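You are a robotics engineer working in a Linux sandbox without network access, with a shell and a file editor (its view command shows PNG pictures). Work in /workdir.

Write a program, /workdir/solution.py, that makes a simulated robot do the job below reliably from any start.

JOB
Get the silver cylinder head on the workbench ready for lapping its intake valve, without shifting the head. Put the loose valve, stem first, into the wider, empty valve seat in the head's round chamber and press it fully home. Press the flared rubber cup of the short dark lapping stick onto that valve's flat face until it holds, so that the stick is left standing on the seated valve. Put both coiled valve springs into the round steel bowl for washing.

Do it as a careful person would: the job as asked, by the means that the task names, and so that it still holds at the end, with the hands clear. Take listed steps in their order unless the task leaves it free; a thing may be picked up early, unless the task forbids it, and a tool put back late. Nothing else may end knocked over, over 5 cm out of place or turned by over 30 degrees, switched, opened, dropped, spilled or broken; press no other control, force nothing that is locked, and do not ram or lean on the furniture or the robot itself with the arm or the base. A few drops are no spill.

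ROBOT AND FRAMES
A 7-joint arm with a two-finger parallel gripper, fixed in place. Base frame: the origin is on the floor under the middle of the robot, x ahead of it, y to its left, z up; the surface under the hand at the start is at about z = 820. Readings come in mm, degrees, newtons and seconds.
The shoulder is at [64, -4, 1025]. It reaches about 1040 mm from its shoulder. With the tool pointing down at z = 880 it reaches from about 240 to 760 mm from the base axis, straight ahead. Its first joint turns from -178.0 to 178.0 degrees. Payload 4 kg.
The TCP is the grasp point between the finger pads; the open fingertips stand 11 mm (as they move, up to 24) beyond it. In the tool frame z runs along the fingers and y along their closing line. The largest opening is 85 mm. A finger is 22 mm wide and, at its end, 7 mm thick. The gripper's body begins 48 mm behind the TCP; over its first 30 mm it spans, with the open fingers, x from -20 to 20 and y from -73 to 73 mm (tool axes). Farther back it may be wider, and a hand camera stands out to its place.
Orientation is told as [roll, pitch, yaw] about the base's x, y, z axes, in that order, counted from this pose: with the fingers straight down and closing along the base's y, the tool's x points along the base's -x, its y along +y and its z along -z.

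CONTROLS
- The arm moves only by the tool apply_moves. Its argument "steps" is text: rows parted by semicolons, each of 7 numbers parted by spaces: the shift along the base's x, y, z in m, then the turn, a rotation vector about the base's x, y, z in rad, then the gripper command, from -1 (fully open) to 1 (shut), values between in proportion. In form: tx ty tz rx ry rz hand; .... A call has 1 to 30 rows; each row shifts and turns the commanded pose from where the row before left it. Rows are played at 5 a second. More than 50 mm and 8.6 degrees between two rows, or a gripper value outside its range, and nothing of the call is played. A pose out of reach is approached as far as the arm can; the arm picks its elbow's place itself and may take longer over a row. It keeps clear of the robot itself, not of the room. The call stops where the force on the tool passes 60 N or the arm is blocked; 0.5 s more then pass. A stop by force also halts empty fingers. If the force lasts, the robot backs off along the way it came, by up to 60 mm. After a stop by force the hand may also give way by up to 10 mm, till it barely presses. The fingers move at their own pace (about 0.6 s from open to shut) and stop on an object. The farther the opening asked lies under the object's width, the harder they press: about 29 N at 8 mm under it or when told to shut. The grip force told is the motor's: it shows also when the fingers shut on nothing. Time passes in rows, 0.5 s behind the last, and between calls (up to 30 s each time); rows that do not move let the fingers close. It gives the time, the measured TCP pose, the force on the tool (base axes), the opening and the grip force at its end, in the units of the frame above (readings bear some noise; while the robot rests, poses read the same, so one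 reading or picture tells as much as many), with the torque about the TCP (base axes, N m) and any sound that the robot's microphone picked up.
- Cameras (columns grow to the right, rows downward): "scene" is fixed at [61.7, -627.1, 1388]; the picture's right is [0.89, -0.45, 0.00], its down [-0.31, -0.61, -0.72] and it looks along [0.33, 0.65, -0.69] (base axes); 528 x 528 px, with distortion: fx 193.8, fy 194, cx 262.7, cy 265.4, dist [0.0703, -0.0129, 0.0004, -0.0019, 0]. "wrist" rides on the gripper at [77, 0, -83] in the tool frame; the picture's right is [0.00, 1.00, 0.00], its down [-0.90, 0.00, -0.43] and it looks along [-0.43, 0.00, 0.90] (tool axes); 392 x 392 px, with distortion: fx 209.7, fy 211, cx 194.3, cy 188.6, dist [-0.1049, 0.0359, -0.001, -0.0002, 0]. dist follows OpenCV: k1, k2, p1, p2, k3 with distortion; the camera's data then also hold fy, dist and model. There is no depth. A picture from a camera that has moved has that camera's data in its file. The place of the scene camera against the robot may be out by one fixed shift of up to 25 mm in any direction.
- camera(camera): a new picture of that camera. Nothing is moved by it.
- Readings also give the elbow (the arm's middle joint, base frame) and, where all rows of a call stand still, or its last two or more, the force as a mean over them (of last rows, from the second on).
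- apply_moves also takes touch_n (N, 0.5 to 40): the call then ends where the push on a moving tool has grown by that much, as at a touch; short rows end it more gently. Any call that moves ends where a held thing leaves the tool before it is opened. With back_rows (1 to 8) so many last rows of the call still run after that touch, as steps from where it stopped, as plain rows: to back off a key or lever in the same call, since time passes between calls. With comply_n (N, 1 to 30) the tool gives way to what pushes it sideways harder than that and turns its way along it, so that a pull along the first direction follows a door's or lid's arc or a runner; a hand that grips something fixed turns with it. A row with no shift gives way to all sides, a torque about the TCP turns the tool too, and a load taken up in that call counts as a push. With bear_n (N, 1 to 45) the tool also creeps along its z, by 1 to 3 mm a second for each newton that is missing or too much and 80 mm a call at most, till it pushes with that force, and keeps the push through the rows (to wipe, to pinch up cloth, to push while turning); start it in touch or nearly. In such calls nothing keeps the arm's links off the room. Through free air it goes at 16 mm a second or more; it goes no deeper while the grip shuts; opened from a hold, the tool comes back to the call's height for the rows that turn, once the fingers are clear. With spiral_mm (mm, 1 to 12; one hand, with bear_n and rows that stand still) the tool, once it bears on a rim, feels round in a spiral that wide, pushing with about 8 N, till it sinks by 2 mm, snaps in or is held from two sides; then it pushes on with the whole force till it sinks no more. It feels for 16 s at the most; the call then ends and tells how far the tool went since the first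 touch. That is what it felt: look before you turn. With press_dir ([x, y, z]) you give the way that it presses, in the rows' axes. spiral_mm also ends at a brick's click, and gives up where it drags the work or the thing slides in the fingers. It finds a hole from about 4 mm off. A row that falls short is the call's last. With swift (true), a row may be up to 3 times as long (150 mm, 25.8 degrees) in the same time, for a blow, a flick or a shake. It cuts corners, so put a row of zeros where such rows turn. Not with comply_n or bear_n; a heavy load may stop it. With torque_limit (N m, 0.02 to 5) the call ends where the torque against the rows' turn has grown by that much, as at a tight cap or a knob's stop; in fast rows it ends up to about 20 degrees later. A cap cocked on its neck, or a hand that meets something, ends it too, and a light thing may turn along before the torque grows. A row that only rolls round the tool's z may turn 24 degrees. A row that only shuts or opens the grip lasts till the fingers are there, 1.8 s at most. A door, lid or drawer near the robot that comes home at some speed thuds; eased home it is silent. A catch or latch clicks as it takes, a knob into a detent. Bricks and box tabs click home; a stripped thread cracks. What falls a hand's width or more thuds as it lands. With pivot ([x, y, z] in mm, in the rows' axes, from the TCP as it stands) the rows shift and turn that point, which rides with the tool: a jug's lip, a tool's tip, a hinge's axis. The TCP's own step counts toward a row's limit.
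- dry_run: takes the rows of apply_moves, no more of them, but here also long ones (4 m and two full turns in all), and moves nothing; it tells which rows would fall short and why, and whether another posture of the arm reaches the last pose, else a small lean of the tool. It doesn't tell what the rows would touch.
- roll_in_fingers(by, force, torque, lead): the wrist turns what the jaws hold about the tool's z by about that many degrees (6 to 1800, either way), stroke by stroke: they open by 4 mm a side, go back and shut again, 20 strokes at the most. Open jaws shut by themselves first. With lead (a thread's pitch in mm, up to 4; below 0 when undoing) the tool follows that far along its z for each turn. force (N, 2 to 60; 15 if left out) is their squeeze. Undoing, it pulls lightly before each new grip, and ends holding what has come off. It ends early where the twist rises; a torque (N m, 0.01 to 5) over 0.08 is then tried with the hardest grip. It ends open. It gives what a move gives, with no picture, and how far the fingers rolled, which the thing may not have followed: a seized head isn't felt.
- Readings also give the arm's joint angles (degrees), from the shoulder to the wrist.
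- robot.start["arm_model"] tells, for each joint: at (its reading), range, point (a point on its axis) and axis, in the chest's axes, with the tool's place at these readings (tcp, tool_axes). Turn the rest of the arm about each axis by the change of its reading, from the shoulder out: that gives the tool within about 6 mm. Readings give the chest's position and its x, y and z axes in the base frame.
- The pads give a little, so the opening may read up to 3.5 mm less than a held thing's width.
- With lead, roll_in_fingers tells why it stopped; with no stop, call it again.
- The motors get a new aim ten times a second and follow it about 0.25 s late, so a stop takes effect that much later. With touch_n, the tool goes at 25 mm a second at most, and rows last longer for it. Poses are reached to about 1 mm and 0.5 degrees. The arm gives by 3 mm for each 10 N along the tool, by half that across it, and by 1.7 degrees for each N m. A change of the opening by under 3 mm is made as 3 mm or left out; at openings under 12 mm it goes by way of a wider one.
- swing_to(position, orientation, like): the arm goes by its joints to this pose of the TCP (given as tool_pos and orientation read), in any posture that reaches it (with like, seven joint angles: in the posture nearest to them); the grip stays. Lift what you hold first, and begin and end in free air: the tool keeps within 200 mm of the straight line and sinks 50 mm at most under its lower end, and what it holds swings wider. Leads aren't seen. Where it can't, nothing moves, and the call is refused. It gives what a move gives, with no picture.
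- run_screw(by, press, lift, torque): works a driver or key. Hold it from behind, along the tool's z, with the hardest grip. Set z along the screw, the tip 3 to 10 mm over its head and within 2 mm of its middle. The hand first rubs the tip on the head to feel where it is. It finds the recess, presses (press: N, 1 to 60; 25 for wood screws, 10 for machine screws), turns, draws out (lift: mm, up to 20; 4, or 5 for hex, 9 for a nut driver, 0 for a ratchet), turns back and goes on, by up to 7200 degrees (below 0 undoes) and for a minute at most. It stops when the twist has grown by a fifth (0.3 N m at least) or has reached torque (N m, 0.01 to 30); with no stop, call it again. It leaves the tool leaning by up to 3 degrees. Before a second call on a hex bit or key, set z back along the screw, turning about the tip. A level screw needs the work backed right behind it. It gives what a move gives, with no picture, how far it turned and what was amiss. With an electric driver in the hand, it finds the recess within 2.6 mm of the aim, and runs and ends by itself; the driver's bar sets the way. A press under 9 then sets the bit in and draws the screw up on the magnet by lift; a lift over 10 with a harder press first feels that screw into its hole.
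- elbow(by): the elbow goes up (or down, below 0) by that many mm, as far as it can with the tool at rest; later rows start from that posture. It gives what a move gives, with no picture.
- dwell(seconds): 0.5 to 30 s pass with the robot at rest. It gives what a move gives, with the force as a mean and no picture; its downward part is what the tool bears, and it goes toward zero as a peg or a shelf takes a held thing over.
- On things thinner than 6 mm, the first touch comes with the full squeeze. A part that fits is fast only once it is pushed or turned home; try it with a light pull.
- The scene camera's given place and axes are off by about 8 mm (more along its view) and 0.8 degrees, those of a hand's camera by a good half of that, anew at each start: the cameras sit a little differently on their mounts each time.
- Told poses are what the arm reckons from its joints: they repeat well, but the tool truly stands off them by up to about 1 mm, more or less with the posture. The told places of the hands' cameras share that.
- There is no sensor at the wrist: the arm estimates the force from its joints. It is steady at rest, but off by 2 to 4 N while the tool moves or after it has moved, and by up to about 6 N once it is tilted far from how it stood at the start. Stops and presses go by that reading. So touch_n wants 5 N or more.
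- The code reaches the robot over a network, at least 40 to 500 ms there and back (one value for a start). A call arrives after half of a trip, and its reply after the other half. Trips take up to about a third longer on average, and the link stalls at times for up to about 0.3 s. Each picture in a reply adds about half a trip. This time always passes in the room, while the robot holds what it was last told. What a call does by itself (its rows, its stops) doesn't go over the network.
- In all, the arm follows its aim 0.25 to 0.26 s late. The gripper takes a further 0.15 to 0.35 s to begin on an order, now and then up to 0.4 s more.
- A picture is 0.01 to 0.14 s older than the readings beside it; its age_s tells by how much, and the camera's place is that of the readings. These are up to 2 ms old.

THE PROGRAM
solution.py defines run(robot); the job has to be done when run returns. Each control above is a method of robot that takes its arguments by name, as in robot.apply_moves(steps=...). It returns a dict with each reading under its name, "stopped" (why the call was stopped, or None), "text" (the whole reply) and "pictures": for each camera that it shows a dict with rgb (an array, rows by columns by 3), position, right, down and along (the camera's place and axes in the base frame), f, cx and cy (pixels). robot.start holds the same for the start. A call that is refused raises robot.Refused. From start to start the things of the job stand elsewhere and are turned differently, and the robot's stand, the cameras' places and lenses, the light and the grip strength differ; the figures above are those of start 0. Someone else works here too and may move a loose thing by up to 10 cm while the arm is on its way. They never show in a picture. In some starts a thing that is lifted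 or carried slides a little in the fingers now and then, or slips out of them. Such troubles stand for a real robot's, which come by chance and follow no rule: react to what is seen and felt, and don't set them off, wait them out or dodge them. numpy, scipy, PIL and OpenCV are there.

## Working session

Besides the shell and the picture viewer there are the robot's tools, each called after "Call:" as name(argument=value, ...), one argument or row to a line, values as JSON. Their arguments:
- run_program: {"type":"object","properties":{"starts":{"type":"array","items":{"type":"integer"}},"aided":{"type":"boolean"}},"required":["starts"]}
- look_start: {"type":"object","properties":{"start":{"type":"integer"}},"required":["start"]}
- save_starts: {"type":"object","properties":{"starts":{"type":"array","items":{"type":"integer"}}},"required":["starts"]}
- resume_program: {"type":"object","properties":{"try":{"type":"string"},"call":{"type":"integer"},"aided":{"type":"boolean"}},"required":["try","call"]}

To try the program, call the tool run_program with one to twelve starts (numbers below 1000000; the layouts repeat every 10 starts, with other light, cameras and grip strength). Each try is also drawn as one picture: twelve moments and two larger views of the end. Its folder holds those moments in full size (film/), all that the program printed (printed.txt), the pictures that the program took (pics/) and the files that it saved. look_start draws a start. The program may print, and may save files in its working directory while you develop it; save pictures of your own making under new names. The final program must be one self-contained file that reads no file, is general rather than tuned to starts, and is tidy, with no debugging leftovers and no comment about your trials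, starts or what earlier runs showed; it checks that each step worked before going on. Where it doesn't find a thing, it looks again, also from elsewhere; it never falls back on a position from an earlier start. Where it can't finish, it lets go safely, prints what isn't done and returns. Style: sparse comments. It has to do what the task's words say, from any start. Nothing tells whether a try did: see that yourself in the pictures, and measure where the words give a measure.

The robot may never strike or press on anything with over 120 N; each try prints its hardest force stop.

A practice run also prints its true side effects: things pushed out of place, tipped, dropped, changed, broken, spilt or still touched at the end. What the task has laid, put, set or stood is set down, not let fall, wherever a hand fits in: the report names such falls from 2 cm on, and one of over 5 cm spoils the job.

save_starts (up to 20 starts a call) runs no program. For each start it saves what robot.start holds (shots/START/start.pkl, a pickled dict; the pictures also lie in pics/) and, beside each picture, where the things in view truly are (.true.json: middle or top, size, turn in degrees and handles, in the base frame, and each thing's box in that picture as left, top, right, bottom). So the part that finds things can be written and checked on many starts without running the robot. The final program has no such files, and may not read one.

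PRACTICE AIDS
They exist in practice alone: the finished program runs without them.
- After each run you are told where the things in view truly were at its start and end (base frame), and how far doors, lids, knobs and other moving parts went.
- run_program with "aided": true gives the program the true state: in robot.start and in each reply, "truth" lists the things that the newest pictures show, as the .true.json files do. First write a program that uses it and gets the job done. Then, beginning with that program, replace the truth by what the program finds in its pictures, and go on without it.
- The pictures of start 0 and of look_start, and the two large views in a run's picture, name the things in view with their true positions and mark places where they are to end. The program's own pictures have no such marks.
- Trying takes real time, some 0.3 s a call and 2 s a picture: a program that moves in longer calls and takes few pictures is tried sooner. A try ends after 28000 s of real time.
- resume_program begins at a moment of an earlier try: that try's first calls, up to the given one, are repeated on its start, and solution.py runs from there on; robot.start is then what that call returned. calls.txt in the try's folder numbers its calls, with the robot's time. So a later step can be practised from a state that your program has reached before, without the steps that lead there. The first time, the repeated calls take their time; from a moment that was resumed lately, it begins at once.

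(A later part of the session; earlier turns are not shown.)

Call:
run_program(
  starts=[150,151,152,153,154,155,156,157],
  aided=true,
)

```text
start 150: the program ran to its end; ended at 821 s after 501 calls; force stops 0; side effects: none; picture: runs/026_start150/film.png
truly, at the start (base frame, mm): intake valve middle [571.0, -403.0, 827.0], turned 105.0 degrees; valve spring middle [390.0, -620.0, 840.0], turned 90.0 degrees; steel wash bowl middle [309.0, -171.0, 850.0], turned -26.0 degrees; valve spring middle [378.0, -585.0, 840.0], turned 130.0 degrees; spring retainer middle [390.0, -500.0, 826.0], turned 90.0 degrees; steel valve tray middle [400.0, -560.0, 842.0], turned 96.0 degrees; spring retainer middle [420.0, -530.0, 826.0], turned 90.0 degrees; exhaust valve middle [523.0, -217.0, 867.0], turned -180.0 degrees; oil can middle [280.0, 50.0, 913.0], turned -110.0 degrees; cylinder head middle [534.0, -235.0, 865.0], turned -180.0 degrees
truly, at the end (base frame, mm): intake valve middle [523.0, -244.0, 867.0], turned 137.0 degrees; valve spring middle [375.0, -118.0, 834.0], turned 70.0 degrees; steel wash bowl middle [357.0, -108.0, 850.0], turned -28.0 degrees; valve spring middle [340.0, -96.0, 842.0], turned -113.0 degrees; oil can middle [280.0, 50.0, 913.0], turned -110.0 degrees; lapping stick middle [523.0, -243.0, 935.0], turned 109.0 degrees; exhaust valve middle [523.0, -217.0, 867.0], turned -180.0 degrees; cylinder head middle [534.0, -235.0, 865.0], turned -180.0 degrees; wire brush middle [492.0, 9.0, 828.0], turned 70.0 degrees; valve paste tube middle [620.0, -80.0, 829.0], turned 115.0 degrees; tube cap middle [628.0, -109.0, 830.0], turned 115.0 degrees; funnel middle [300.0, 260.0, 882.0], turned 90.0 degrees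; spring retainer middle [390.0, -500.0, 826.0], turned 90.0 degrees
seat_valve: the valve slipped out of the fingers
stand_stick: the stick slipped out of the fingers
wash_springs: the spring slipped out of the fingers
All done.
cpu 153 pics 96

start 151: the program ran to its end; ended at 575 s after 299 calls; force stops 0; side effects: none; picture: runs/026_start151/film.png
truly, at the start (base frame, mm): intake valve middle [688.0, 190.0, 827.0], turned 150.0 degrees; valve spring middle [714.0, -92.0, 840.0], turned 135.0 degrees; steel wash bowl middle [393.0, 21.0, 850.0], turned 74.0 degrees; valve spring middle [681.0, -76.0, 840.0], turned 175.0 degrees; exhaust valve middle [524.0, 287.0, 867.0], turned -135.0 degrees; cylinder head middle [544.0, 282.0, 865.0], turned -135.0 degrees; oil can middle [163.0, 304.0, 913.0], turned -65.0 degrees; spring retainer middle [629.0, -7.0, 826.0], turned 135.0 degrees
truly, at the end (base frame, mm): valve spring middle [413.0, 21.0, 842.0], turned 147.0 degrees; steel wash bowl middle [393.0, 21.0, 850.0], turned 74.0 degrees; valve spring middle [373.0, 22.0, 842.0], turned 161.0 degrees; spring retainer middle [629.0, -7.0, 826.0], turned 135.0 degrees; lapping stick middle [542.0, 268.0, 935.0], turned 126.0 degrees; steel valve tray middle [679.0, -42.0, 842.0], turned 141.0 degrees; spring retainer middle [672.0, -7.0, 826.0], turned 135.0 degrees; oil can middle [163.0, 304.0, 913.0], turned -65.0 degrees; cylinder head middle [544.0, 282.0, 865.0], turned -135.0 degrees
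truly, parts that move: left workbench drawer slides from 0 (shut) to 320 (open) mm: 0 at the start, 0 to 0 on the way, 0 at the end
seat_valve: the valve slipped out of the fingers
stand_stick: the stick slipped out of the fingers
All done.
cpu 106 pics 63

start 152: the program ran to its end; ended at 556 s after 302 calls; force stops 0; side effects: none; picture: runs/026_start152/film.png
truly, at the start (base frame, mm): intake valve middle [688.0, 190.0, 827.0], turned 150.0 degrees; valve spring middle [714.0, -92.0, 840.0], turned 135.0 degrees; steel wash bowl middle [395.0, 109.0, 850.0], turned -70.0 degrees; valve spring middle [681.0, -76.0, 840.0], turned 175.0 degrees; exhaust valve middle [524.0, 287.0, 867.0], turned -135.0 degrees; cylinder head middle [544.0, 282.0, 865.0], turned -135.0 degrees; oil can middle [163.0, 304.0, 913.0], turned -65.0 degrees
truly, at the end (base frame, mm): intake valve middle [542.0, 269.0, 867.0], turned -57.0 degrees; valve spring middle [377.0, 100.0, 842.0], turned 133.0 degrees; steel wash bowl middle [395.0, 109.0, 850.0], turned -69.0 degrees; valve spring middle [413.0, 120.0, 842.0], turned 178.0 degrees; lapping stick middle [542.0, 268.0, 935.0], turned 120.0 degrees; exhaust valve middle [524.0, 287.0, 867.0], turned -135.0 degrees; cylinder head middle [544.0, 282.0, 865.0], turned -135.0 degrees; oil can middle [163.0, 304.0, 913.0], turned -65.0 degrees; spring retainer middle [629.0, -7.0, 826.0], turned 135.0 degrees; spring retainer middle [672.0, -7.0, 826.0], turned 135.0 degrees; steel valve tray middle [679.0, -42.0, 842.0], turned 141.0 degrees; wire brush middle [341.0, 424.0, 828.0], turned 115.0 degrees
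seat_valve: the valve slipped out of the fingers
stand_stick: the stick slipped out of the fingers
All done.
cpu 110 pics 66

start 153: the program ran to its end; ended at 673 s after 369 calls; force stops 0; side effects: none; picture: runs/026_start153/film.png
truly, at the start (base frame, mm): intake valve middle [724.0, 225.0, 827.0], turned 150.0 degrees; intake valve guide top [577.0, 304.0, 834.0], turned -135.0 degrees; valve spring middle [750.0, -57.0, 840.0], turned 135.0 degrees; steel wash bowl middle [441.0, 149.0, 850.0], turned -130.0 degrees; valve spring middle [716.0, -40.0, 840.0], turned 175.0 degrees
truly, at the end (base frame, mm): intake valve middle [577.0, 304.0, 868.0], turned 127.0 degrees; valve spring middle [423.0, 139.0, 842.0], turned 161.0 degrees; steel wash bowl middle [441.0, 149.0, 850.0], turned -130.0 degrees; valve spring middle [459.0, 161.0, 842.0], turned -159.0 degrees; lapping stick middle [577.0, 304.0, 935.0], turned -11.0 degrees; exhaust valve middle [559.0, 322.0, 867.0], turned -135.0 degrees; cylinder head middle [579.0, 317.0, 865.0], turned -135.0 degrees; oil can middle [198.0, 340.0, 913.0], turned -65.0 degrees; spring retainer middle [665.0, 28.0, 826.0], turned 135.0 degrees; spring retainer middle [707.0, 28.0, 826.0], turned 135.0 degrees; steel valve tray middle [714.0, -7.0, 842.0], turned 141.0 degrees; wire brush middle [377.0, 460.0, 828.0], turned 115.0 degrees
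seat_valve: the valve slipped out of the fingers
seat_valve: the valve slipped out of the fingers
seat_valve: the valve lies on the head where it cannot be gripped
stand_stick: the stick slipped out of the fingers
All done.
cpu 114 pics 79

start 154: the program ran to its end; ended at 495 s after 268 calls; force stops 0; side effects: none; picture: runs/026_start154/film.png
truly, at the start (base frame, mm): intake valve middle [571.0, -353.0, 827.0], turned 105.0 degrees; valve spring middle [390.0, -570.0, 840.0], turned 90.0 degrees; steel wash bowl middle [318.0, -165.0, 850.0], turned 111.0 degrees; valve spring middle [378.0, -535.0, 840.0], turned 130.0 degrees; oil can middle [280.0, 100.0, 913.0], turned -110.0 degrees; exhaust valve middle [523.0, -167.0, 867.0], turned -180.0 degrees; wire brush middle [492.0, 59.0, 828.0], turned 70.0 degrees; cylinder head middle [534.0, -185.0, 865.0], turned -180.0 degrees; valve paste tube middle [620.0, -30.0, 829.0], turned 115.0 degrees; tube cap middle [628.0, -59.0, 830.0], turned 115.0 degrees; funnel middle [300.0, 310.0, 882.0], turned 90.0 degrees
truly, at the end (base frame, mm): intake valve middle [523.0, -193.0, 867.0], turned 43.0 degrees; valve spring middle [300.0, -153.0, 842.0], turned 125.0 degrees; steel wash bowl middle [318.0, -165.0, 850.0], turned 111.0 degrees; valve spring middle [337.0, -175.0, 842.0], turned -173.0 degrees; lapping stick middle [523.0, -193.0, 935.0], turned -93.0 degrees; oil can middle [280.0, 100.0, 913.0], turned -110.0 degrees; exhaust valve middle [523.0, -167.0, 867.0], turned -180.0 degrees; cylinder head middle [534.0, -185.0, 865.0], turned -180.0 degrees; spring retainer middle [390.0, -450.0, 826.0], turned 90.0 degrees; spring retainer middle [420.0, -480.0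, 826.0], turned 90.0 degrees; wire brush middle [492.0, 59.0, 828.0], turned 70.0 degrees; steel valve tray middle [400.0, -510.0, 842.0], turned 96.0 degrees; tube cap middle [628.0, -59.0, 830.0], turned 115.0 degrees
truly, parts that move: left workbench drawer slides from 0 (shut) to 320 (open) mm: 0 at the start, 0 to 0 on the way, 0 at the end
seat_valve: the valve slipped out of the fingers
stand_stick: the stick slipped out of the fingers
stand_stick: the stick slipped out of the fingers
All done.
cpu 104 pics 57

start 155: the program ran to its end; ended at 531 s after 261 calls; force stops 0; side effects: none; picture: runs/026_start155/film.png
truly, at the start (base frame, mm): intake valve middle [571.0, -353.0, 827.0], turned 105.0 degrees; valve spring middle [390.0, -570.0, 840.0], turned 90.0 degrees; steel wash bowl middle [279.0, -233.0, 850.0], turned -128.0 degrees; valve spring middle [378.0, -535.0, 840.0], turned 130.0 degrees; exhaust valve middle [523.0, -168.0, 867.0], turned -180.0 degrees; oil can middle [280.0, 100.0, 913.0], turned -110.0 degrees; cylinder head middle [534.0, -185.0, 865.0], turned 180.0 degrees; wire brush middle [492.0, 59.0, 828.0], turned 70.0 degrees; valve paste tube middle [620.0, -31.0, 829.0], turned 115.0 degrees
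truly, at the end (base frame, mm): intake valve middle [503.0, -195.0, 912.0], turned 88.0 degrees; valve spring middle [268.0, -215.0, 842.0], turned 41.0 degrees; steel wash bowl middle [279.0, -233.0, 850.0], turned -128.0 degrees; valve spring middle [289.0, -251.0, 842.0], turned 171.0 degrees; exhaust valve middle [523.0, -168.0, 867.0], turned 180.0 degrees; spring retainer middle [390.0, -450.0, 826.0], turned 90.0 degrees; oil can middle [280.0, 100.0, 913.0], turned -110.0 degrees; cylinder head middle [534.0, -185.0, 865.0], turned 180.0 degrees; spring retainer middle [420.0, -480.0, 826.0], turned 90.0 degrees; steel valve tray middle [400.0, -510.0, 842.0], turned 96.0 degrees
seat_valve: the valve slipped out of the fingers
seat_valve: the valve lies on the head where it cannot be gripped
seat_valve: the valve lies on the head where it cannot be gripped
seat_valve: the valve lies on the head where it cannot be gripped
Not done: seating the valve, standing the stick on the valve
cpu 101 pics 65

start 156: the program ran to its end; ended at 460 s after 227 calls; force stops 0; side effects: none; picture: runs/026_start156/film.png
truly, at the start (base frame, mm): intake valve middle [571.0, -353.0, 827.0], turned 105.0 degrees; valve spring middle [390.0, -570.0, 840.0], turned 90.0 degrees; steel wash bowl middle [332.0, -169.0, 850.0], turned -172.0 degrees; valve spring middle [378.0, -535.0, 840.0], turned 130.0 degrees; oil can middle [280.0, 100.0, 913.0], turned -110.0 degrees; wire brush middle [492.0, 59.0, 828.0], turned 70.0 degrees; exhaust valve middle [523.0, -167.0, 867.0], turned -180.0 degrees; cylinder head middle [534.0, -185.0, 865.0], turned -180.0 degrees; valve paste tube middle [620.0, -30.0, 829.0], turned 115.0 degrees; tube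 cap middle [628.0, -59.0, 830.0], turned 115.0 degrees; funnel middle [300.0, 310.0, 882.0], turned 90.0 degrees
truly, at the end (base frame, mm): intake valve middle [510.0, -195.0, 905.0], turned 94.0 degrees; valve spring middle [350.0, -179.0, 842.0], turned 120.0 degrees; steel wash bowl middle [332.0, -169.0, 850.0], turned -172.0 degrees; valve spring middle [315.0, -159.0, 842.0], turned 126.0 degrees; exhaust valve middle [523.0, -167.0, 867.0], turned -180.0 degrees; oil can middle [280.0, 100.0, 913.0], turned -110.0 degrees; cylinder head middle [534.0, -185.0, 865.0], turned -180.0 degrees; spring retainer middle [390.0, -450.0, 826.0], turned 90.0 degrees; wire brush middle [492.0, 59.0, 828.0], turned 70.0 degrees; spring retainer middle [420.0, -480.0, 826.0], turned 90.0 degrees; steel valve tray middle [400.0, -510.0, 842.0], turned 96.0 degrees; tube cap middle [628.0, -59.0, 830.0], turned 115.0 degrees; valve paste tube middle [620.0, -30.0, 829.0], turned 115.0 degrees
seat_valve: the valve slipped out of the fingers
seat_valve: the valve lies on the head where it cannot be gripped
seat_valve: the valve lies on the head where it cannot be gripped
seat_valve: the valve lies on the head where it cannot be gripped
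Not done: seating the valve, standing the stick on the valve
cpu 104 pics 62

start 157: the program ran to its end; ended at 696 s after 562 calls; force stops 0; side effects: valve spring is still touched; picture: runs/026_start157/film.png
truly, at the start (base frame, mm): intake valve middle [571.0, -403.0, 827.0], turned 105.0 degrees; valve spring middle [390.0, -620.0, 840.0], turned 90.0 degrees; steel wash bowl middle [284.0, -297.0, 850.0], turned 35.0 degrees; valve spring middle [378.0, -585.0, 840.0], turned 130.0 degrees; exhaust valve middle [523.0, -217.0, 867.0], turned -180.0 degrees; cylinder head middle [534.0, -235.0, 865.0], turned -180.0 degrees; oil can middle [280.0, 50.0, 913.0], turned -110.0 degrees; spring retainer middle [390.0, -500.0, 826.0], turned 90.0 degrees; spring retainer middle [420.0, -530.0, 826.0], turned 90.0 degrees; steel valve tray middle [400.0, -560.0, 842.0], turned 96.0 degrees
truly, at the end (base frame, mm): valve spring middle [294.0, -315.0, 842.0], turned 105.0 degrees; steel wash bowl middle [284.0, -297.0, 850.0], turned 35.0 degrees; valve spring middle [426.0, -563.0, 844.0], turned 130.0 degrees; steel valve tray middle [400.0, -560.0, 842.0], turned 96.0 degrees; spring retainer middle [420.0, -530.0, 826.0], turned 90.0 degrees; spring retainer middle [390.0, -500.0, 826.0], turned 90.0 degrees; torch middle [270.0, -770.0, 842.0], turned 105.0 degrees; cotton rag middle [572.0, -776.0, 821.0], its own corners [[680.0, -882.0, 822.0], [680.0, -667.0, 822.0], [461.0, -668.0, 821.0], [465.0, -888.0, 822.0]], 98% lying open; lapping stick middle [523.0, -243.0, 935.0], turned 111.0 degrees; cylinder head middle [534.0, -235.0, 865.0], turned -180.0 degrees; exhaust valve middle [523.0, -217.0, 867.0], turned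 180.0 degrees
seat_valve: the valve slipped out of the fingers
stand_stick: the stick slipped out of the fingers
wash_springs: the arm did not get where it was sent
recover: no clear way there
wash_springs: the bowl is not to be found
recover: no clear way there
wash_springs: the bowl is not to be found
recover: no clear way there
wash_springs: the bowl is not to be found
recover: no clear way there
wash_springs: the bowl is not to be found
recover: no clear way there
Not done: putting both springs into the bowl
cpu 129 pics 68
```

```bash
cd /workdir; for s in 150 151 152 153 154 155 156 157; do echo == $s; grep -A4 "= on_head" runs/026_start$s/trace.txt | grep "on_head\|grasp ->\|grip 0\|nudge" | cut -c1-170 | head -8; done; echo; grep -B22 -A3 "did not get" runs/026_start157/trace.txt | cut -c1-250
```

```text
== 150
 180.1    = on_head -> []
 494.6    = on_head -> [<stick/L-7 [ 567.4 -224.8  912.4 -163.8] 0.00 err[ 0.4  0.2 -2.6]>]
 735.0    = on_head -> []
== 151
 171.1    = on_head -> [<valve/L-39 [531.7 254.5 905.2  54. ] 0.00 err[-0.3 -0.5 -1.8]>]
 197.2     = grip 0 -> None 24.70 [516.5 234.4 938.2] R(-126,0.1)
 371.3    = on_head -> [<stick/S [ 554.   294.7  943.1 -121.4] 0.00 err[ 0.  -0.3  0.1]>]
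 401.0     = grip 0 -> None 12.20 [552.5 293.  977.5] R(-149,-11.9)
== 152
 158.8    = on_head -> [<valve/L-37 [530.6 255.2 905.6  51.2] 0.00 err[ 0.6  0.2 -1.4]>]
 183.5     = grip 0 -> None 24.50 [513.9 234.5 938. ] R(-129,-0.0)
 348.1    = on_head -> [<stick/S [ 542.3  268.3  936.2 -157.4] 0.00 err[0.3 0.3 0.2]>]
 369.4     = grip 0 -> None 12.40 [540.1 266.9 971.4] R(-150,-12.1)
== 153
 190.8    = on_head -> [<valve/L72 [ 583.1  275.3  941.1 -144.3] 0.00 err[  0.1 -20.7  33.1]>]
 210.9   nudge <valve/L72 [ 583.1  275.3  941.1 -144.3] 0.00 err[  0.1 -20.7  33.1]>
 247.6    = on_head -> [<valve/L59 [ 579.2  269.   941.5 -131.2] 0.00 err[ -3.8 -27.   33.5]>]
 275.7     = grip 0 -> None 22.80 [589.7 282.9 941.1] R(49,0.6)
 479.0    = on_head -> [<stick/L-1 [544.9 296.5 911.5  30.1] 0.00 err[-0.1 -0.5 -2.5]>]
 501.7     = grip 0 -> None 12.00 [521.8 283.1 937.7] R(-150,-26.7)
== 154
 300.6    = on_head -> [<stick/S [ 511.9 -215.3  942.2   31.3] 0.00 err[-0.1 -0.3 -0.8]>]
 327.4     = grip 0 -> None 12.20 [ 509.7 -213.8  977. ] R(155,-11.8)
== 155
 199.8    = on_head -> [<valve/L1 [ 503.6 -195.2  911.4   -3. ] 0.00 err[ 0.6 -0.2 -0.6]>]
 218.1   nudge <valve/L1 [ 503.6 -195.2  911.4   -3. ] 0.00 err[ 0.6 -0.2 -0.6]>
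 265.1    = on_head -> [<valve/L2 [ 503.5 -195.2  911.6   -3. ] 0.00 err[ 0.5 -0.2 -0.4]>]
 283.7   nudge <valve/L2 [ 503.5 -195.2  911.6   -3. ] 0.00 err[ 0.5 -0.2 -0.4]>
 330.4    = on_head -> [<valve/L2 [ 503.5 -195.3  911.6   -2.6] 0.00 err[ 0.5 -0.3 -0.4]>]
 349.6   nudge <valve/L2 [ 503.5 -195.3  911.6   -2.6] 0.00 err[ 0.5 -0.3 -0.4]>
== 156
 175.5    = on_head -> [<valve/L-45 [ 510.2 -195.1  902.9    6.3] 0.00 err[ 0.2 -0.1 -2.1]>]
 198.5   nudge <valve/L-45 [ 510.2 -195.1  902.9    6.3] 0.00 err[ 0.2 -0.1 -2.1]>
 240.4    = on_head -> [<valve/L-46 [ 509.8 -195.3  903.1    6.6] 0.00 err[-0.2 -0.3 -1.9]>]
 262.6   nudge <valve/L-46 [ 509.8 -195.3  903.1    6.6] 0.00 err[-0.2 -0.3 -1.9]>
 305.4    = on_head -> [<valve/L-46 [ 509.9 -195.2  903.1    5.7] 0.00 err[-0.1 -0.2 -1.9]>]
 328.0   nudge <valve/L-46 [ 509.9 -195.2  903.1    5.7] 0.00 err[-0.1 -0.2 -1.9]>
== 157
 437.2    = on_head -> [<stick/S [ 549.6 -232.2  942.9  174.4] 0.00 err[-0.4 -0.2 -0.1]>]

 593.2     = feel [ 293.06 -312.81  869.9 ] R(127,-12.0) 7 5 -> False [ 292.9 -312.9  869.8] [0.20, -2.40, -0.70]
 595.9     = feel [ 293.06 -312.81  858.9 ] R(127,-12.0) 5 1.20 -> False [ 293.1 -313.4  859.2] [2.50, 0.30, -0.90]
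 597.8     = grip 31.00 -> None 31.30 [ 293.1 -313.5  859.2] R(127,-12.0)
 599.7  look_into_bowl
 606.5    = bowl_in V65 [ 284.22 -296.82  879.43   -0.  ] -> [ 284.19 -296.92  879.43   -0.  ]
 606.5    = candidates spring [V64, V65] [ 284.19 -296.92  879.43   -0.  ] -> [<spring/S [ 292.1 -313.9  842.4    0. ] 0.30 err[-1.9  1.1  0.4]>, <spring/L0 [ 231.5 -333.6  830.7  124.3] -0.13 err[-62.5 -18.6 -11.3]>, <spring/L0 [ 279.  -232.9  830.7
 606.5   = look_into_bowl -> [<spring/S [ 292.1 -313.9  842.4    0. ] 0.30 err[-1.9  1.1  0.4]>]
 606.5  fetch spring
 606.5   inspect spring [ 390.07 -619.63  840.43]
 617.1     = find_tray [V66, V67] [ 390.07 -619.63  840.43] -> None [ 399.95 -559.07  864.43   95.64]
 617.1     = candidates spring [V66, V67] [ 390.07 -619.63  840.43] -> [<spring/S [ 426.6 -563.7  840.4    0. ] 0.40 err[0.6 0.3 0.4]>, <spring/S [ 336.9 -467.1  840.4    0. ] -0.14 err[-89.1  96.9   0.4]>, <spring/S [ 391.1 -499.7  840.4    0. ] -0.
 617.1    = inspect -> [<spring/S [ 426.6 -563.7  840.4    0. ] 0.40 err[0.6 0.3 0.4]>]
 617.1   grasp <spring/S [ 426.6 -563.7  840.4    0. ] 0.40 err[0.6 0.3 0.4]>
 628.0    fit [V68] <spring/S [ 427.4 -563.5  840.4    0. ] 0.16 err[1.4 0.5 0.4]>
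 629.9     = grip 40.50 -> None 40.80 [ 423.5 -561.1  911.3] R(152,-12.4)
 630.8    !! [424.30, -560.60, 910.60] [0.60, -1.30, -0.30] 40.80 [out of reach, approached as far as the arm can: row 1 (row 1: joint 7 at its end (1 is at the shoulder); short]
 631.7    !! [423.80, -560.90, 909.80] [-0.60, -0.50, -1.00] 40.80 [out of reach, approached as far as the arm can: row 1 (row 1: joint 7 at its end (1 is at the shoulder); short]
 632.6    !! [423.80, -560.80, 908.60] [-0.80, -0.20, -0.60] 40.80 [out of reach, approached as far as the arm can: row 1 (row 1: joint 7 at its end (1 is at the shoulder); short]
 635.3     !! [422.20, -563.60, 868.40] [1.50, -1.00, 0.60] 40.80 [out of reach, approached as far as the arm can: row 10 (row 10: joint 7 at its end (1 is at the shoulder); sho]
 635.3     = feel [ 425.15 -562.32  863.1 ] R(153,-12.0) 8 5 -> False [ 422.2 -563.6  868.4] [1.50, -1.00, 0.60]
 641.3     = grip 0 -> None 20.00 [ 425.8 -562.1  860. ] R(153,-12.3)
 642.2    !! [424.30, -562.50, 863.00] [1.00, 0.00, -0.90] 20.00 [out of reach, approached as far as the arm can: row 1 (row 1: joint 7 at its end (1 is at the shoulder); short]
 642.2 PRINT wash_springs: the arm did not get where it was sent
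 642.2 put_aside
 642.2 PRINT recover: no clear way there
 642.2 wash_springs
```

```bash
cd /workdir; ls; ls dev runs; wc -l dev/p*.py; cat dev/build.sh; cat dev/p1_geometry.py
```

```text
dev
pics
runs
shots
solution.py
start0
tmp
dev:
base.py
build.sh
cands.py
collect.py
crop.py
cropset.py
cview.py
data.py
dbg.py
edit.py
ex1.py
ex2.py
ex3.py
ex4.py
ex5.py
ex6.py
ex7.py
force.py
groups.py
held2.py
helds.py
logview.py
off.py
off2.py
off3.py
ondrop.py
p1_geometry.py
p2_vision.py
p3_motion.py
p4_job.py
sheet.py
show.py
tags.py
trace.py
v0.py
v0_old.py

runs:
002_start1
003_start8
004_start8
005_start8
006_start8
007_start8
008_start17
009_start8
010_start8
011_start8
012_start8
013_start8
014_start8
015_start8
016_start0
016_start3
017_start21
017_start22
017_start24
017_start25
017_start26
017_start27
017_start29
017_start33
018_start8
019_start8
020_start40
020_start41
020_start43
021_start42
021_start44
021_start45
021_start49
022_start50
022_start51
022_start52
022_start53
022_start54
022_start55
022_start56
022_start57
022_start58
022_start59
022_start60
022_start63
023_start70
023_start71
023_start73
023_start74
023_start75
023_start79
024_start100
024_start101
024_start102
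024_start103
024_start104
024_start105
024_start106
024_start107
024_start108
024_start109
024_start113
024_start123
025_start130
025_start131
025_start132
025_start133
025_start134
025_start135
025_start136
025_start137
025_start138
025_start139
025_start140
025_start141
026_start150
026_start151
026_start152
026_start153
026_start154
026_start155
026_start156
026_start157
  283 dev/p1_geometry.py
  309 dev/p2_vision.py
  173 dev/p3_motion.py
  578 dev/p4_job.py
 1343 total
#!/bin/sh
cd /workdir; cat dev/p1_geometry.py dev/p2_vision.py dev/p3_motion.py dev/p4_job.py "$@" > solution.py; python3 -c "import ast;ast.parse(open('solution.py').read())"; python3 -m pyflakes solution.py 2>/dev/null | head; wc -l solution.py
"""Seats the intake valve, sticks the lapping stick onto it and puts both valve springs into the bowl.

Lengths are in mm and angles in degrees, in the robot's base frame unless said otherwise.
"""
import copy
import functools
import itertools
from collections import namedtuple

import cv2
import numpy as np
from scipy import fft, ndimage, optimize
from scipy.spatial.transform import Rotation as Rot

X, Y, Z = np.eye(3)
DOWN = np.diag([-1.0, 1.0, -1.0])
SHOULDER = np.array([64.0, -4.0, 1025.0])
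BENCH_Z = 820.0
LOW, HIGH = 60.0, 205.0  # travelling heights over the bench: among the parts, and over cans and bottles
STILL = np.zeros(6)


class Stuck(Exception):
    """A step cannot be done."""


class Dropped(Exception):
    """The held part has left the fingers."""

    def __init__(self, kind):
        super().__init__(f"the {kind} slipped out of the fingers")
        self.kind = kind


# ---------------------------------------------------------------- geometry

def unit(v):
    v = np.asarray(v, float)
    return v / np.maximum(np.linalg.norm(v, axis=-1, keepdims=True), 1e-9)


def apart(a, b):
    """Distance in plan."""
    return float(np.hypot(a[0] - b[0], a[1] - b[1]))


def wrap(angle):
    return (angle + 180) % 360 - 180


def turn(axis, angle):
    return cv2.Rodrigues(unit(axis) * np.radians(angle))[0]


def heading(yaw, pitch=0.0):
    a, b = np.broadcast_arrays(np.radians(yaw), np.radians(pitch))
    return np.stack([np.cos(a) * np.cos(b), np.sin(a) * np.cos(b), np.sin(b)], -1)


def bearing(v):
    return float(np.degrees(np.arctan2(v[1], v[0])))


def tool_axes(yaw, lean=0.0):
    """Fingers down and turned by yaw; a lean below 0 swings the fingertips toward the camera's side."""
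    return turn(Z, yaw) @ turn(Y, -lean) @ DOWN


def yaw_of(R):
    return bearing(R[:, 1]) - 90


def easy_yaw(p):
    """The yaw that leaves the wrist in the middle of its range, with the camera on the far side."""
    return bearing(p - SHOULDER) + 180


def within_reach(p, R):
    """The pose itself, or else drawn toward the robot till the wrist gets there."""
    wrist = p - 305 * R[:, 2] - SHOULDER
    excess = np.hypot(*wrist[:2]) - np.sqrt(max(725 ** 2 - wrist[2] ** 2, 0))
    return p - max(excess, 0) * unit(wrist * [1, 1, 0]), R


def transit(p0, R0, p1, R1):
    """Poses from one pose to another, turning the way that does not wind up the wrist."""
    y0, y1 = yaw_of(R0), yaw_of(R1)
    swing = wrap(y1 - easy_yaw(p1)) - wrap(y0 - easy_yaw(p0)) + wrap(easy_yaw(p1) - easy_yaw(p0))
    start = turn(Z, -y0) @ R0
    tilt = Rot.from_matrix(turn(Z, -y1) @ R1 @ start.T).as_rotvec()
    count = int(min(24, max(apart(p0, p1) / 30, abs(swing) / 14, np.degrees(np.linalg.norm(tilt)) / 14))) + 2
    return [(p0 + t * (p1 - p0), turn(Z, y0 + t * swing) @ cv2.Rodrigues(t * tilt)[0] @ start)
            for t in np.linspace(0, 1, count)]


def cheapest(rated):
    return [option for _, option in sorted(rated, key=lambda pair: pair[0])]


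def corners(x, y, z):
    return np.array(list(itertools.product(x, y, z)), float)


def to_base(pose, q):
    """Points of a level frame at pose = (x, y, z, yaw), in the base frame."""
    return pose[:3] + np.asarray(q, float) @ turn(Z, pose[3]).T


def to_local(pose, P):
    return (P - pose[:3]) @ turn(Z, pose[3])


def box_distance(q, low, high):
    d = np.maximum(np.subtract(low, q), q - high)
    return np.linalg.norm(np.maximum(d, 0), axis=-1) + np.minimum(d.max(-1), 0)


def line_distance(q, a, b):
    q, ab = q - a, np.subtract(b, a)
    return np.linalg.norm(q - np.clip(q @ ab / (ab @ ab), 0, 1)[..., None] * ab, axis=-1)


# ---------------------------------------------------------------- shapes

def ring(x, y, r, sign, step=2.0):
    """Edge points (x, y, nx, ny, sign) on a circle; sign 1 is brighter outside, -1 inside, 0 either."""
    n = heading(np.linspace(0, 360, max(12, int(2 * np.pi * r / step)), endpoint=False) + 0.1)[:, :2]
    return np.c_[(x, y) + r * n, n, np.full(len(n), sign)]


def side(a, b, sign, step=2.0):
    """Edge points on a line; outside is to the right of the way from a to b."""
    a, b = np.array(a, float), np.array(b, float)
    p = np.linspace(a, b, max(2, int(np.linalg.norm(b - a) / step)))
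    d = unit(b - a)
    return np.c_[p, np.tile([d[1], -d[0], sign], (len(p), 1))]


def rounded_box(a, b, r, sign):
    arcs = ring(0, 0, r, sign, 3.0)
    arcs[:, :2] += np.sign(arcs[:, :2]) * [a - r, b - r]
    return np.vstack([arcs] + [side((k * a, k * (r - b)), (k * a, k * (b - r)), sign, 3.0) for k in (1, -1)]
                     + [side((k * (a - r), k * b), (k * (r - a), k * b), sign, 3.0) for k in (1, -1)])


class Body:
    """A turned part. Its profile lists (distance from the top end, radius, edge sign from there on)."""

    def __init__(self, profile, face=None):
        self.s, self.r, signs = np.array(profile, float).T
        self.length, self.face = self.s[-1], face
        points = np.c_[self.s, self.r]
        normals = np.r_[[[-1, 0]], unit(np.diff(points, axis=0))[:, ::-1] * [-1, 1], [[1, 0]]]
        sides, rims = [], []
        for i, (p, before, n) in enumerate(zip(points, normals, normals[1:])):
            if before[0] * n[1] - before[1] * n[0] < -0.3:
                angles = np.linspace(0, 2 * np.pi, int(max(12, 4 * p[1])), endpoint=False) + 0.05
                rims += [(*p, *unit(before + n), signs[i], a) for a in angles]
            if n[1] > 0.2:
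                count = int(max(1, np.linalg.norm(points[i + 1] - p) / 1.5))
                sides += [(*(p + (points[i + 1] - p) * (k + 0.5) / count), *n, signs[i], hand)
                          for k in range(count) for hand in (-1, 1)]
        self.sides, self.rims = np.array(sides), np.array(rims)
        self.stations = np.linspace(0, self.length, 12)

    def radius(self, s):
        return np.interp(s, self.s, self.r)

    def rings(self, top, axis, stations):
        around = heading(np.arange(0, 360, 30))[:, :2] @ np.linalg.svd(axis[None])[2][1:]
        return top + stations[:, None, None] * axis + self.radius(stations)[:, None, None] * around

    def points(self, top, axis):
        return self.rings(top, axis, self.stations).reshape(-1, 3)

    def distance(self, top, axis, P):
        along = (P - top) @ axis
        out = np.linalg.norm(P - top - along[:, None] * axis, axis=1)
        return np.hypot(along[:, None] - self.stations, np.maximum(out[:, None] - self.radius(self.stations), 0)).min(1)

    def outline(self, top, axis, view):
        """Pixels, normals and edge signs of the outline; the sign is nan where it is hidden."""
        eye = view.pose()[0]
        level = (eye - top) @ axis
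        away = top + level * axis - eye
        s, r, ns, nr, sign, _ = np.r_[self.sides, self.rims].T
        k = len(self.sides)
        sin = (-ns[:k] * (s[:k] - level) / nr[:k] - r[:k]) / max(np.linalg.norm(away), 1e-3)
        keep = np.r_[np.abs(sin) < 0.95, np.ones(len(self.rims), bool)]
        sin = np.clip(sin, -1, 1)
        cos = np.r_[self.sides[:, 5] * np.sqrt(1 - sin ** 2), np.cos(self.rims[:, 5])]
        out = np.outer(cos, np.cross(axis, unit(away))) + np.outer(np.r_[sin, np.sin(self.rims[:, 5])], unit(away))
        P = top + s[:, None] * axis + r[:, None] * out
        ray = unit(P - eye)
        N = ns[:, None] * axis + nr[:, None] * out
        across = unit(np.cross(np.cross(axis, out[k:]), ray[k:]))
        N[k:] = across * np.sign((across * N[k:]).sum(1))[:, None]
        t = np.r_[-np.geomspace(0.6, 70, 20), np.geomspace(0.6, 70, 20)]
        q = (P + 0.2 * N - top)[:, None] + t[:, None] * ray[:, None]
        along = q @ axis
        keep &= ((q * q).sum(2) - along ** 2 >= np.interp(along, self.s, self.r, 0, 0) ** 2 - 1e-6).all(1)
        if self.face is not None and level < -5:
            rim = s == self.s[0]
            N[rim] *= np.sign((N * out).sum(1))[rim, None]
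            keep, sign = keep | rim, np.where(rim, self.face, sign)
        uv = view.project(P)
        return uv, unit(view.project(P + 0.3 * N) - uv), np.where(keep, sign, np.nan)

    def silhouette(self, top, axis, view):
        rims = view.project(self.rings(top, axis, self.s))
        mask = np.zeros(view.gray.shape, np.uint8)
        for pair in zip(rims, rims[1:]):
            cv2.fillConvexPoly(mask, cv2.convexHull(np.int32(8 * np.vstack(pair))), 255, cv2.LINE_AA, 3)
        return mask / 255

    def footprint(self):
        """The outline from above when it lies along x, centred."""
        s, r, ns, nr, sign, hand = self.sides.T
        ends = [side((0, self.r[0] - 1), (0, 1 - self.r[0]), sign[0], 1.5),
                side((self.length, 1 - self.r[-1]), (self.length, self.r[-1] - 1), sign[-1], 1.5)]
        return np.vstack([np.c_[s, r * hand, ns, nr * hand, sign]] + ends) - [self.length / 2, 0, 0, 0, 0]


# The head's frame lies on its top face, with x toward the chain slot.
HEAD = np.vstack([ring(29.28, -32.58, 4.18, 1), ring(-29.52, -32.66, 4.16, 1), ring(31.19, 27.22, 4.16, 1),
                  ring(-32.62, 27.13, 4.57, 1), ring(74.11, -39.49, 2.75, 1), ring(-3.71, 0.28, 26.98, 1),
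                  side((62.69, -38), (62.56, 42), 1), side((47.57, 42), (47.7, -38), 1),
                  side((51.5, -41.96), (59, -41.96), 1), side((59, 46.66), (51.5, 46.66), 1),
                  side((74.17, -14), (70.73, 48), -1), side((62, 56.48), (44, 56.48), -1),
                  side((81.88, -46), (83.13, -32), -1)])
HEAD_HEIGHT = 90.0
HEAD_BOXES = [((-64, -57, -90), (86, 60, 0)), ((-31, 60, -62), (29, 85, -19)), ((-19, -62, -46), (18, -50, -9)),
              ((-29, -91, -32), (-20, -50, -23)), ((19, -91, -32), (28, -50, -23))]
GUIDE = np.array([-0.58, -13.13, -32.0])
SEAT = np.array([-0.58, -13.13, -8.5])
EXHAUST = np.array([-0.5, 13.0, -8.5])
BARE_PATCH = np.array([36.0, -3.0, 0.0])

BOWL_RIM, BOWL_FLOOR, BOWL_HEIGHT = ring(0, 0, 72.5, -1, 3.0), ring(0, 0, 55.5, -1, 3.0), 59.0
TRAY, TRAY_HEIGHT = np.r_[rounded_box(119.8, 79.8, 31, -1), rounded_box(109.5, 69.5, 21, 1)], 44.0

TULIP = [(0, 12.4, 1), (1.2, 12.4, 1), (3.2, 10.3, 1), (4.2, 7.5, 1), (5.5, 5, 1), (7.5, 3.6, 1), (10, 3, 1), (13, 2.5, 1)]
STEM = [(61.8, 2.5, 1), (63, 2, 1), (64.2, 2, 1), (65.2, 2.5, 1), (67.1, 2.5, 1), (67.8, 1.9, 1)]
SOCKET = [(1.2, 5.8, 1), (15.3, 5.8, 1), (15.4, 3.7, 1)]
CUP = [(54.9, 3.7, 1), (55, 4.7, 1), (62.5, 5.9, 1), (64, 7.2, 1), (65.2, 8.9, 1), (66, 8.9, 1)]
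SPRING = Body([(0, 9.7, 1), (36, 9.7, 1)])
HELD_BODIES = {"valve": Body(TULIP + STEM, face=0), "stick": Body(SOCKET + CUP, face=0), "spring": SPRING}
WIDTHS = {"valve": 25.0, "stick": 12.0, "spring": 20.5}

# How a part can rest: its looks then, the height of its top end, its pitch, where along it to grip,
# and the score that shadows and other things can reach.
Rest = namedtuple("Rest", "kind body rise pitch grip doubt")
RESTS = [Rest("valve", Body(TULIP + [(18.4, 2.5, 1), (18.5, 1.9, -1), (68, 1.8, -1)]), 12.4, -8.4, 0.7, 0.42),
         Rest("valve", Body([(0, 2.4, 0)] + [(68 - s, r, 1) for s, r, _ in TULIP[::-1]], face=-1), 68, -90, None, 0.5),
         Rest("stick", Body(SOCKET + CUP, face=-1), 66, -90, 10, 0.42),
         Rest("stick", Body([(1.2, 3.4, -1), (15.3, 3.4, -1), (15.4, 1.9, 0), (54.9, 1.9, 1)] + CUP[1:]), 5.8, 2.7, 8.3, 0.46),
         Rest("spring", SPRING, 36, -90, 10, 0.48),
         Rest("spring", SPRING, 10.3, 0, 18, 0.58)]


def fingertip(gap):
    return float(np.interp(gap, [0, 25, 45, 65, 85], [23.8, 23.6, 21.7, 17.8, 11.3]))


def finger_parts(gap):
    """Convex parts of both fingers, in the tool frame."""
    g, t = gap / 2, fingertip(gap)
    base = corners((-15, 15), (g, g + 25), (t - 59, t - 40))
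    parts = [np.r_[corners((-11, 11), (g, g + 7.5), (t,)), corners((-11, 11), (g, g + 13), (t - 40,))], base,
             np.r_[base, corners((-19, 19), (8, 60 + gap / 6.5), (-95, -65))]]
    return parts + [p * [1, -1, 1] for p in parts]


@functools.lru_cache(None)
def hand_points(gap):
    """Points all over the hand, its camera and the wrist, in the tool frame."""
    wrist = np.vstack([44 * heading(np.arange(0, 360, 45)) + z * Z for z in (-100, -350)])
    parts = finger_parts(gap) + [wrist, corners((30, 98), (-18, 18), (-117, -85)),
                                 corners((-53, -30), (-18, 18), (-115, -82)), corners((0, 75), (-45, 45), (-180, -145))]
    points = np.vstack(parts + [np.linspace(a, b, 2 + int(np.linalg.norm(a - b) / 5))
                                for part in parts for a, b in itertools.combinations(part, 2)])
    cell = np.select([points[:, 2:] > -18, points[:, 2:] > -125], [4.0, 11.0], 30.0)
    return points[np.unique(np.c_[np.round(points / cell), cell], axis=0, return_index=True)[1]]
```

```bash
cd /workdir; cat dev/p3_motion.py
```

```text
# ---------------------------------------------------------------- motion

class Bench:
    """What is known of the things that the hand has to keep clear of."""

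    def __init__(self, scene_camera):
        self.z, self.scene_camera = BENCH_Z, np.array(scene_camera, float)
        self.head = self.bowl = self.tray = None
        self.parts = []

    def note(self, kind, parts, around, radius):
        """Replaces what was known of such parts around a place."""
        self.parts = [p for p in self.parts if p.kind != kind or apart(p.middle, around) > radius] + parts

    def in_bowl(self, place):
        return self.bowl is not None and apart(place, self.bowl) < 62

    def outside_tray(self, P):
        return box_distance(to_local(self.tray, P)[..., :2], (-89, -49), (89, 49)) - 31

    def floor_at(self, place):
        in_tray = self.tray is not None and self.outside_tray(np.r_[place[:2], self.z]) < -10
        return self.z + (4 if self.in_bowl(place) else 2 if in_tray else 0)

    def clearance(self, P, but=None):
        """The least distance of the points from all that stands on the bench."""
        gaps = [np.linalg.norm(P - self.scene_camera, axis=1) - 120]
        if self.head is not None:
            gaps += [box_distance(to_local(self.head, P), *box) for box in HEAD_BOXES]
        if self.bowl is not None:
            out = np.linalg.norm(P[:, :2] - self.bowl[:2], axis=1)
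            gaps.append(line_distance(np.c_[out, P[:, 2] - self.z], (59, 4), (69, BOWL_HEIGHT - 3)) - 4)
        if self.tray is not None:
            gaps.append(line_distance(np.c_[self.outside_tray(P), P[:, 2] - self.z], (-17, 2), (-5, TRAY_HEIGHT - 3)) - 4)
        gaps += [part.body.distance(*part.pose(), P) for part in self.parts if part is not but]
        return float(min(gap.min() for gap in gaps))


class Arm:
    """Moves the hand, keeps its readings and notices when a held part is lost."""

    def __init__(self, robot, bench):
        self.robot, self.bench, self.held, self.opening = robot, bench, None, 85.0
        self.take(robot.start)
        self.camera = Camera(robot.start["pictures"]["wrist"], self.p, self.R)

    def take(self, reply):
        self.p = np.array(reply["tool_pos"], float)
        self.R = Rot.from_euler("xyz", reply["orientation"], degrees=True).as_matrix() @ DOWN
        self.gap, self.stopped, self.text = reply["finger_gap"], reply["stopped"], reply["text"]
        if self.held and (self.gap < 2.5 or "left the tool" in self.text):
            kind, self.held = self.held.part.kind, None
            raise Dropped(kind)

    def rows(self, path, step, angle=8.0):
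        rows, p0, R0 = [], self.p, self.R
        for p, R in path:
            w = Rot.from_matrix(R @ R0.T).as_rotvec()
            n = int(max(np.linalg.norm(p - p0) / step, np.degrees(np.linalg.norm(w)) / angle)) + 1
            rows += [np.r_[(p - p0) / 1000, w] / n] * n
            p0, R0 = p, R
        return rows

    def steps(self, rows):
        return ";".join(" ".join(f"{v:.6f}" for v in (*row, 1 - self.opening / 42.5)) for row in rows)

    def play(self, rows, **options):
        for i in range(0, len(rows), 30):
            self.take(self.robot.apply_moves(steps=self.steps(rows[i:i + 30]), **options))
            if self.stopped:
                break

    def follow(self, path, step=45.0):
        self.play(self.rows(path, min(step, 30) if self.held else step) + [STILL] * 2)
        if self.stopped or np.linalg.norm(self.p - path[-1][0]) > 25:
            raise Stuck("the arm did not get where it was sent")

    def shift(self, by, step=20.0):
        self.follow([(self.p + by, self.R)], step)

    def settle(self, p, R, tolerance=0.4):
        for _ in range(3):
            self.follow([(p, R)], 15)
            if np.linalg.norm(self.p - p) < tolerance:
                break

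    def feel(self, p, R, force, step):
        """Moves toward p till the hand touches something; tells whether it did."""
        self.play(self.rows([(p, R)], step), touch_n=force)
        return bool(self.stopped)

    def sink(self, depth):
        """Goes down in short steps, gentler than a stop by force; tells whether it got all the way."""
        aim, count = self.p[2], int(np.ceil(depth / 2.1))
        for _ in range(count):
            aim -= depth / count
            self.play([np.r_[0, 0, -depth / count / 1000, 0, 0, 0], STILL])
            if self.stopped or self.p[2] > aim + 1.1:
                return False
        return True

    def press(self, force):
        self.play([STILL] * 6, bear_n=force, press_dir=[0, 0, -1])

    def grip(self, opening):
        self.held, self.opening = None, opening
        self.play([STILL] * 4)

    def swing(self, p, R):
        """Goes to a pose high over the bench, with the elbow up and the wrist unwound."""
        angles = Rot.from_matrix(R @ DOWN.T).as_euler("xyz", degrees=True)
        like = [bearing(p - SHOULDER), 30, 0, 80, 0, 70, 0]
        self.take(self.robot.swing_to(position=p.tolist(), orientation=angles.tolist(), like=like))

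    def points(self, p, R, opening=None):
        """Points of the hand and of what it holds, at a pose."""
        if opening is None and self.held:
            return p + np.r_[hand_points(round(self.gap)), self.held.points()] @ R.T
        return p + hand_points(round(self.opening if opening is None else opening)) @ R.T

    def route(self, p, R):
        """The lowest way to a pose that stays well over everything."""
        least = self.bench.z + (LOW if self.held or apart(p, self.p) < 130 else HIGH)
        for height in least + np.arange(0, 300, 20):
            path = transit(np.r_[self.p[:2], max(self.p[2], height)], self.R, np.r_[p[:2], max(p[2], height)], R)
            path = [within_reach(*pose) for pose in path]
            swept = (self.points(*pose) for pose in path)
            if all(P[:, 2].min() > least and self.bench.clearance(P) > 16 for P in swept):
                return path + [(p, R)]
        return None

    def plan(self, options):
        """The route to the first option that the arm can follow, and that option: a list of poses."""
        near = (o for o in options if all(apart(within_reach(p, R)[0], p) < 4 for p, R in o))
        for poses in itertools.islice(near, 20):
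            path = self.route(*poses[0])
            if path:
                reply = self.robot.dry_run(steps=self.steps(self.rows(path + poses[1:], 1000, 180)))
                if "would fall short" not in reply["text"]:
                    return path, poses
        return None, None

    def travel(self, options):
        """Goes to the first pose of the first possible option and returns that option."""
        path, poses = self.plan(options)
        if path is None:
            raise Stuck("no clear way there")
        self.follow(path)
        return poses

    def visit(self, p, R, room=16):
        """Goes to a pose if it leaves that much room and can be reached; tells whether it did."""
        path = self.bench.clearance(self.points(p, R)) > room and self.plan([[(p, R)]])[0]
        if path:
            self.follow(path)
        return bool(path)

    def view(self):
        return View(self.robot.camera(camera="wrist")["pictures"]["wrist"], self.p, self.R, self.gap, self.camera)

    def aim(self, target, height, spin, lean):
        """The pose at a height over the bench from which the camera sees the target, above the fingers in its picture."""
        R, (place, axes) = tool_axes(easy_yaw(target) + spin, lean), self.camera.mount()
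        ray, beside = R @ axes @ [0, -0.35 if self.held else -0.1, 1], target - R @ place
        return beside + ray * (self.bench.z + height - beside[2]) / ray[2], R

    def look(self, target, stands, count):
        """Pictures of a place from the first few possible stands: (height, spin, lean)."""
        if not self.held:
            self.opening = 85.0
        return list(itertools.islice((self.view() for stand in stands if self.visit(*self.aim(target, *stand))), count))
```

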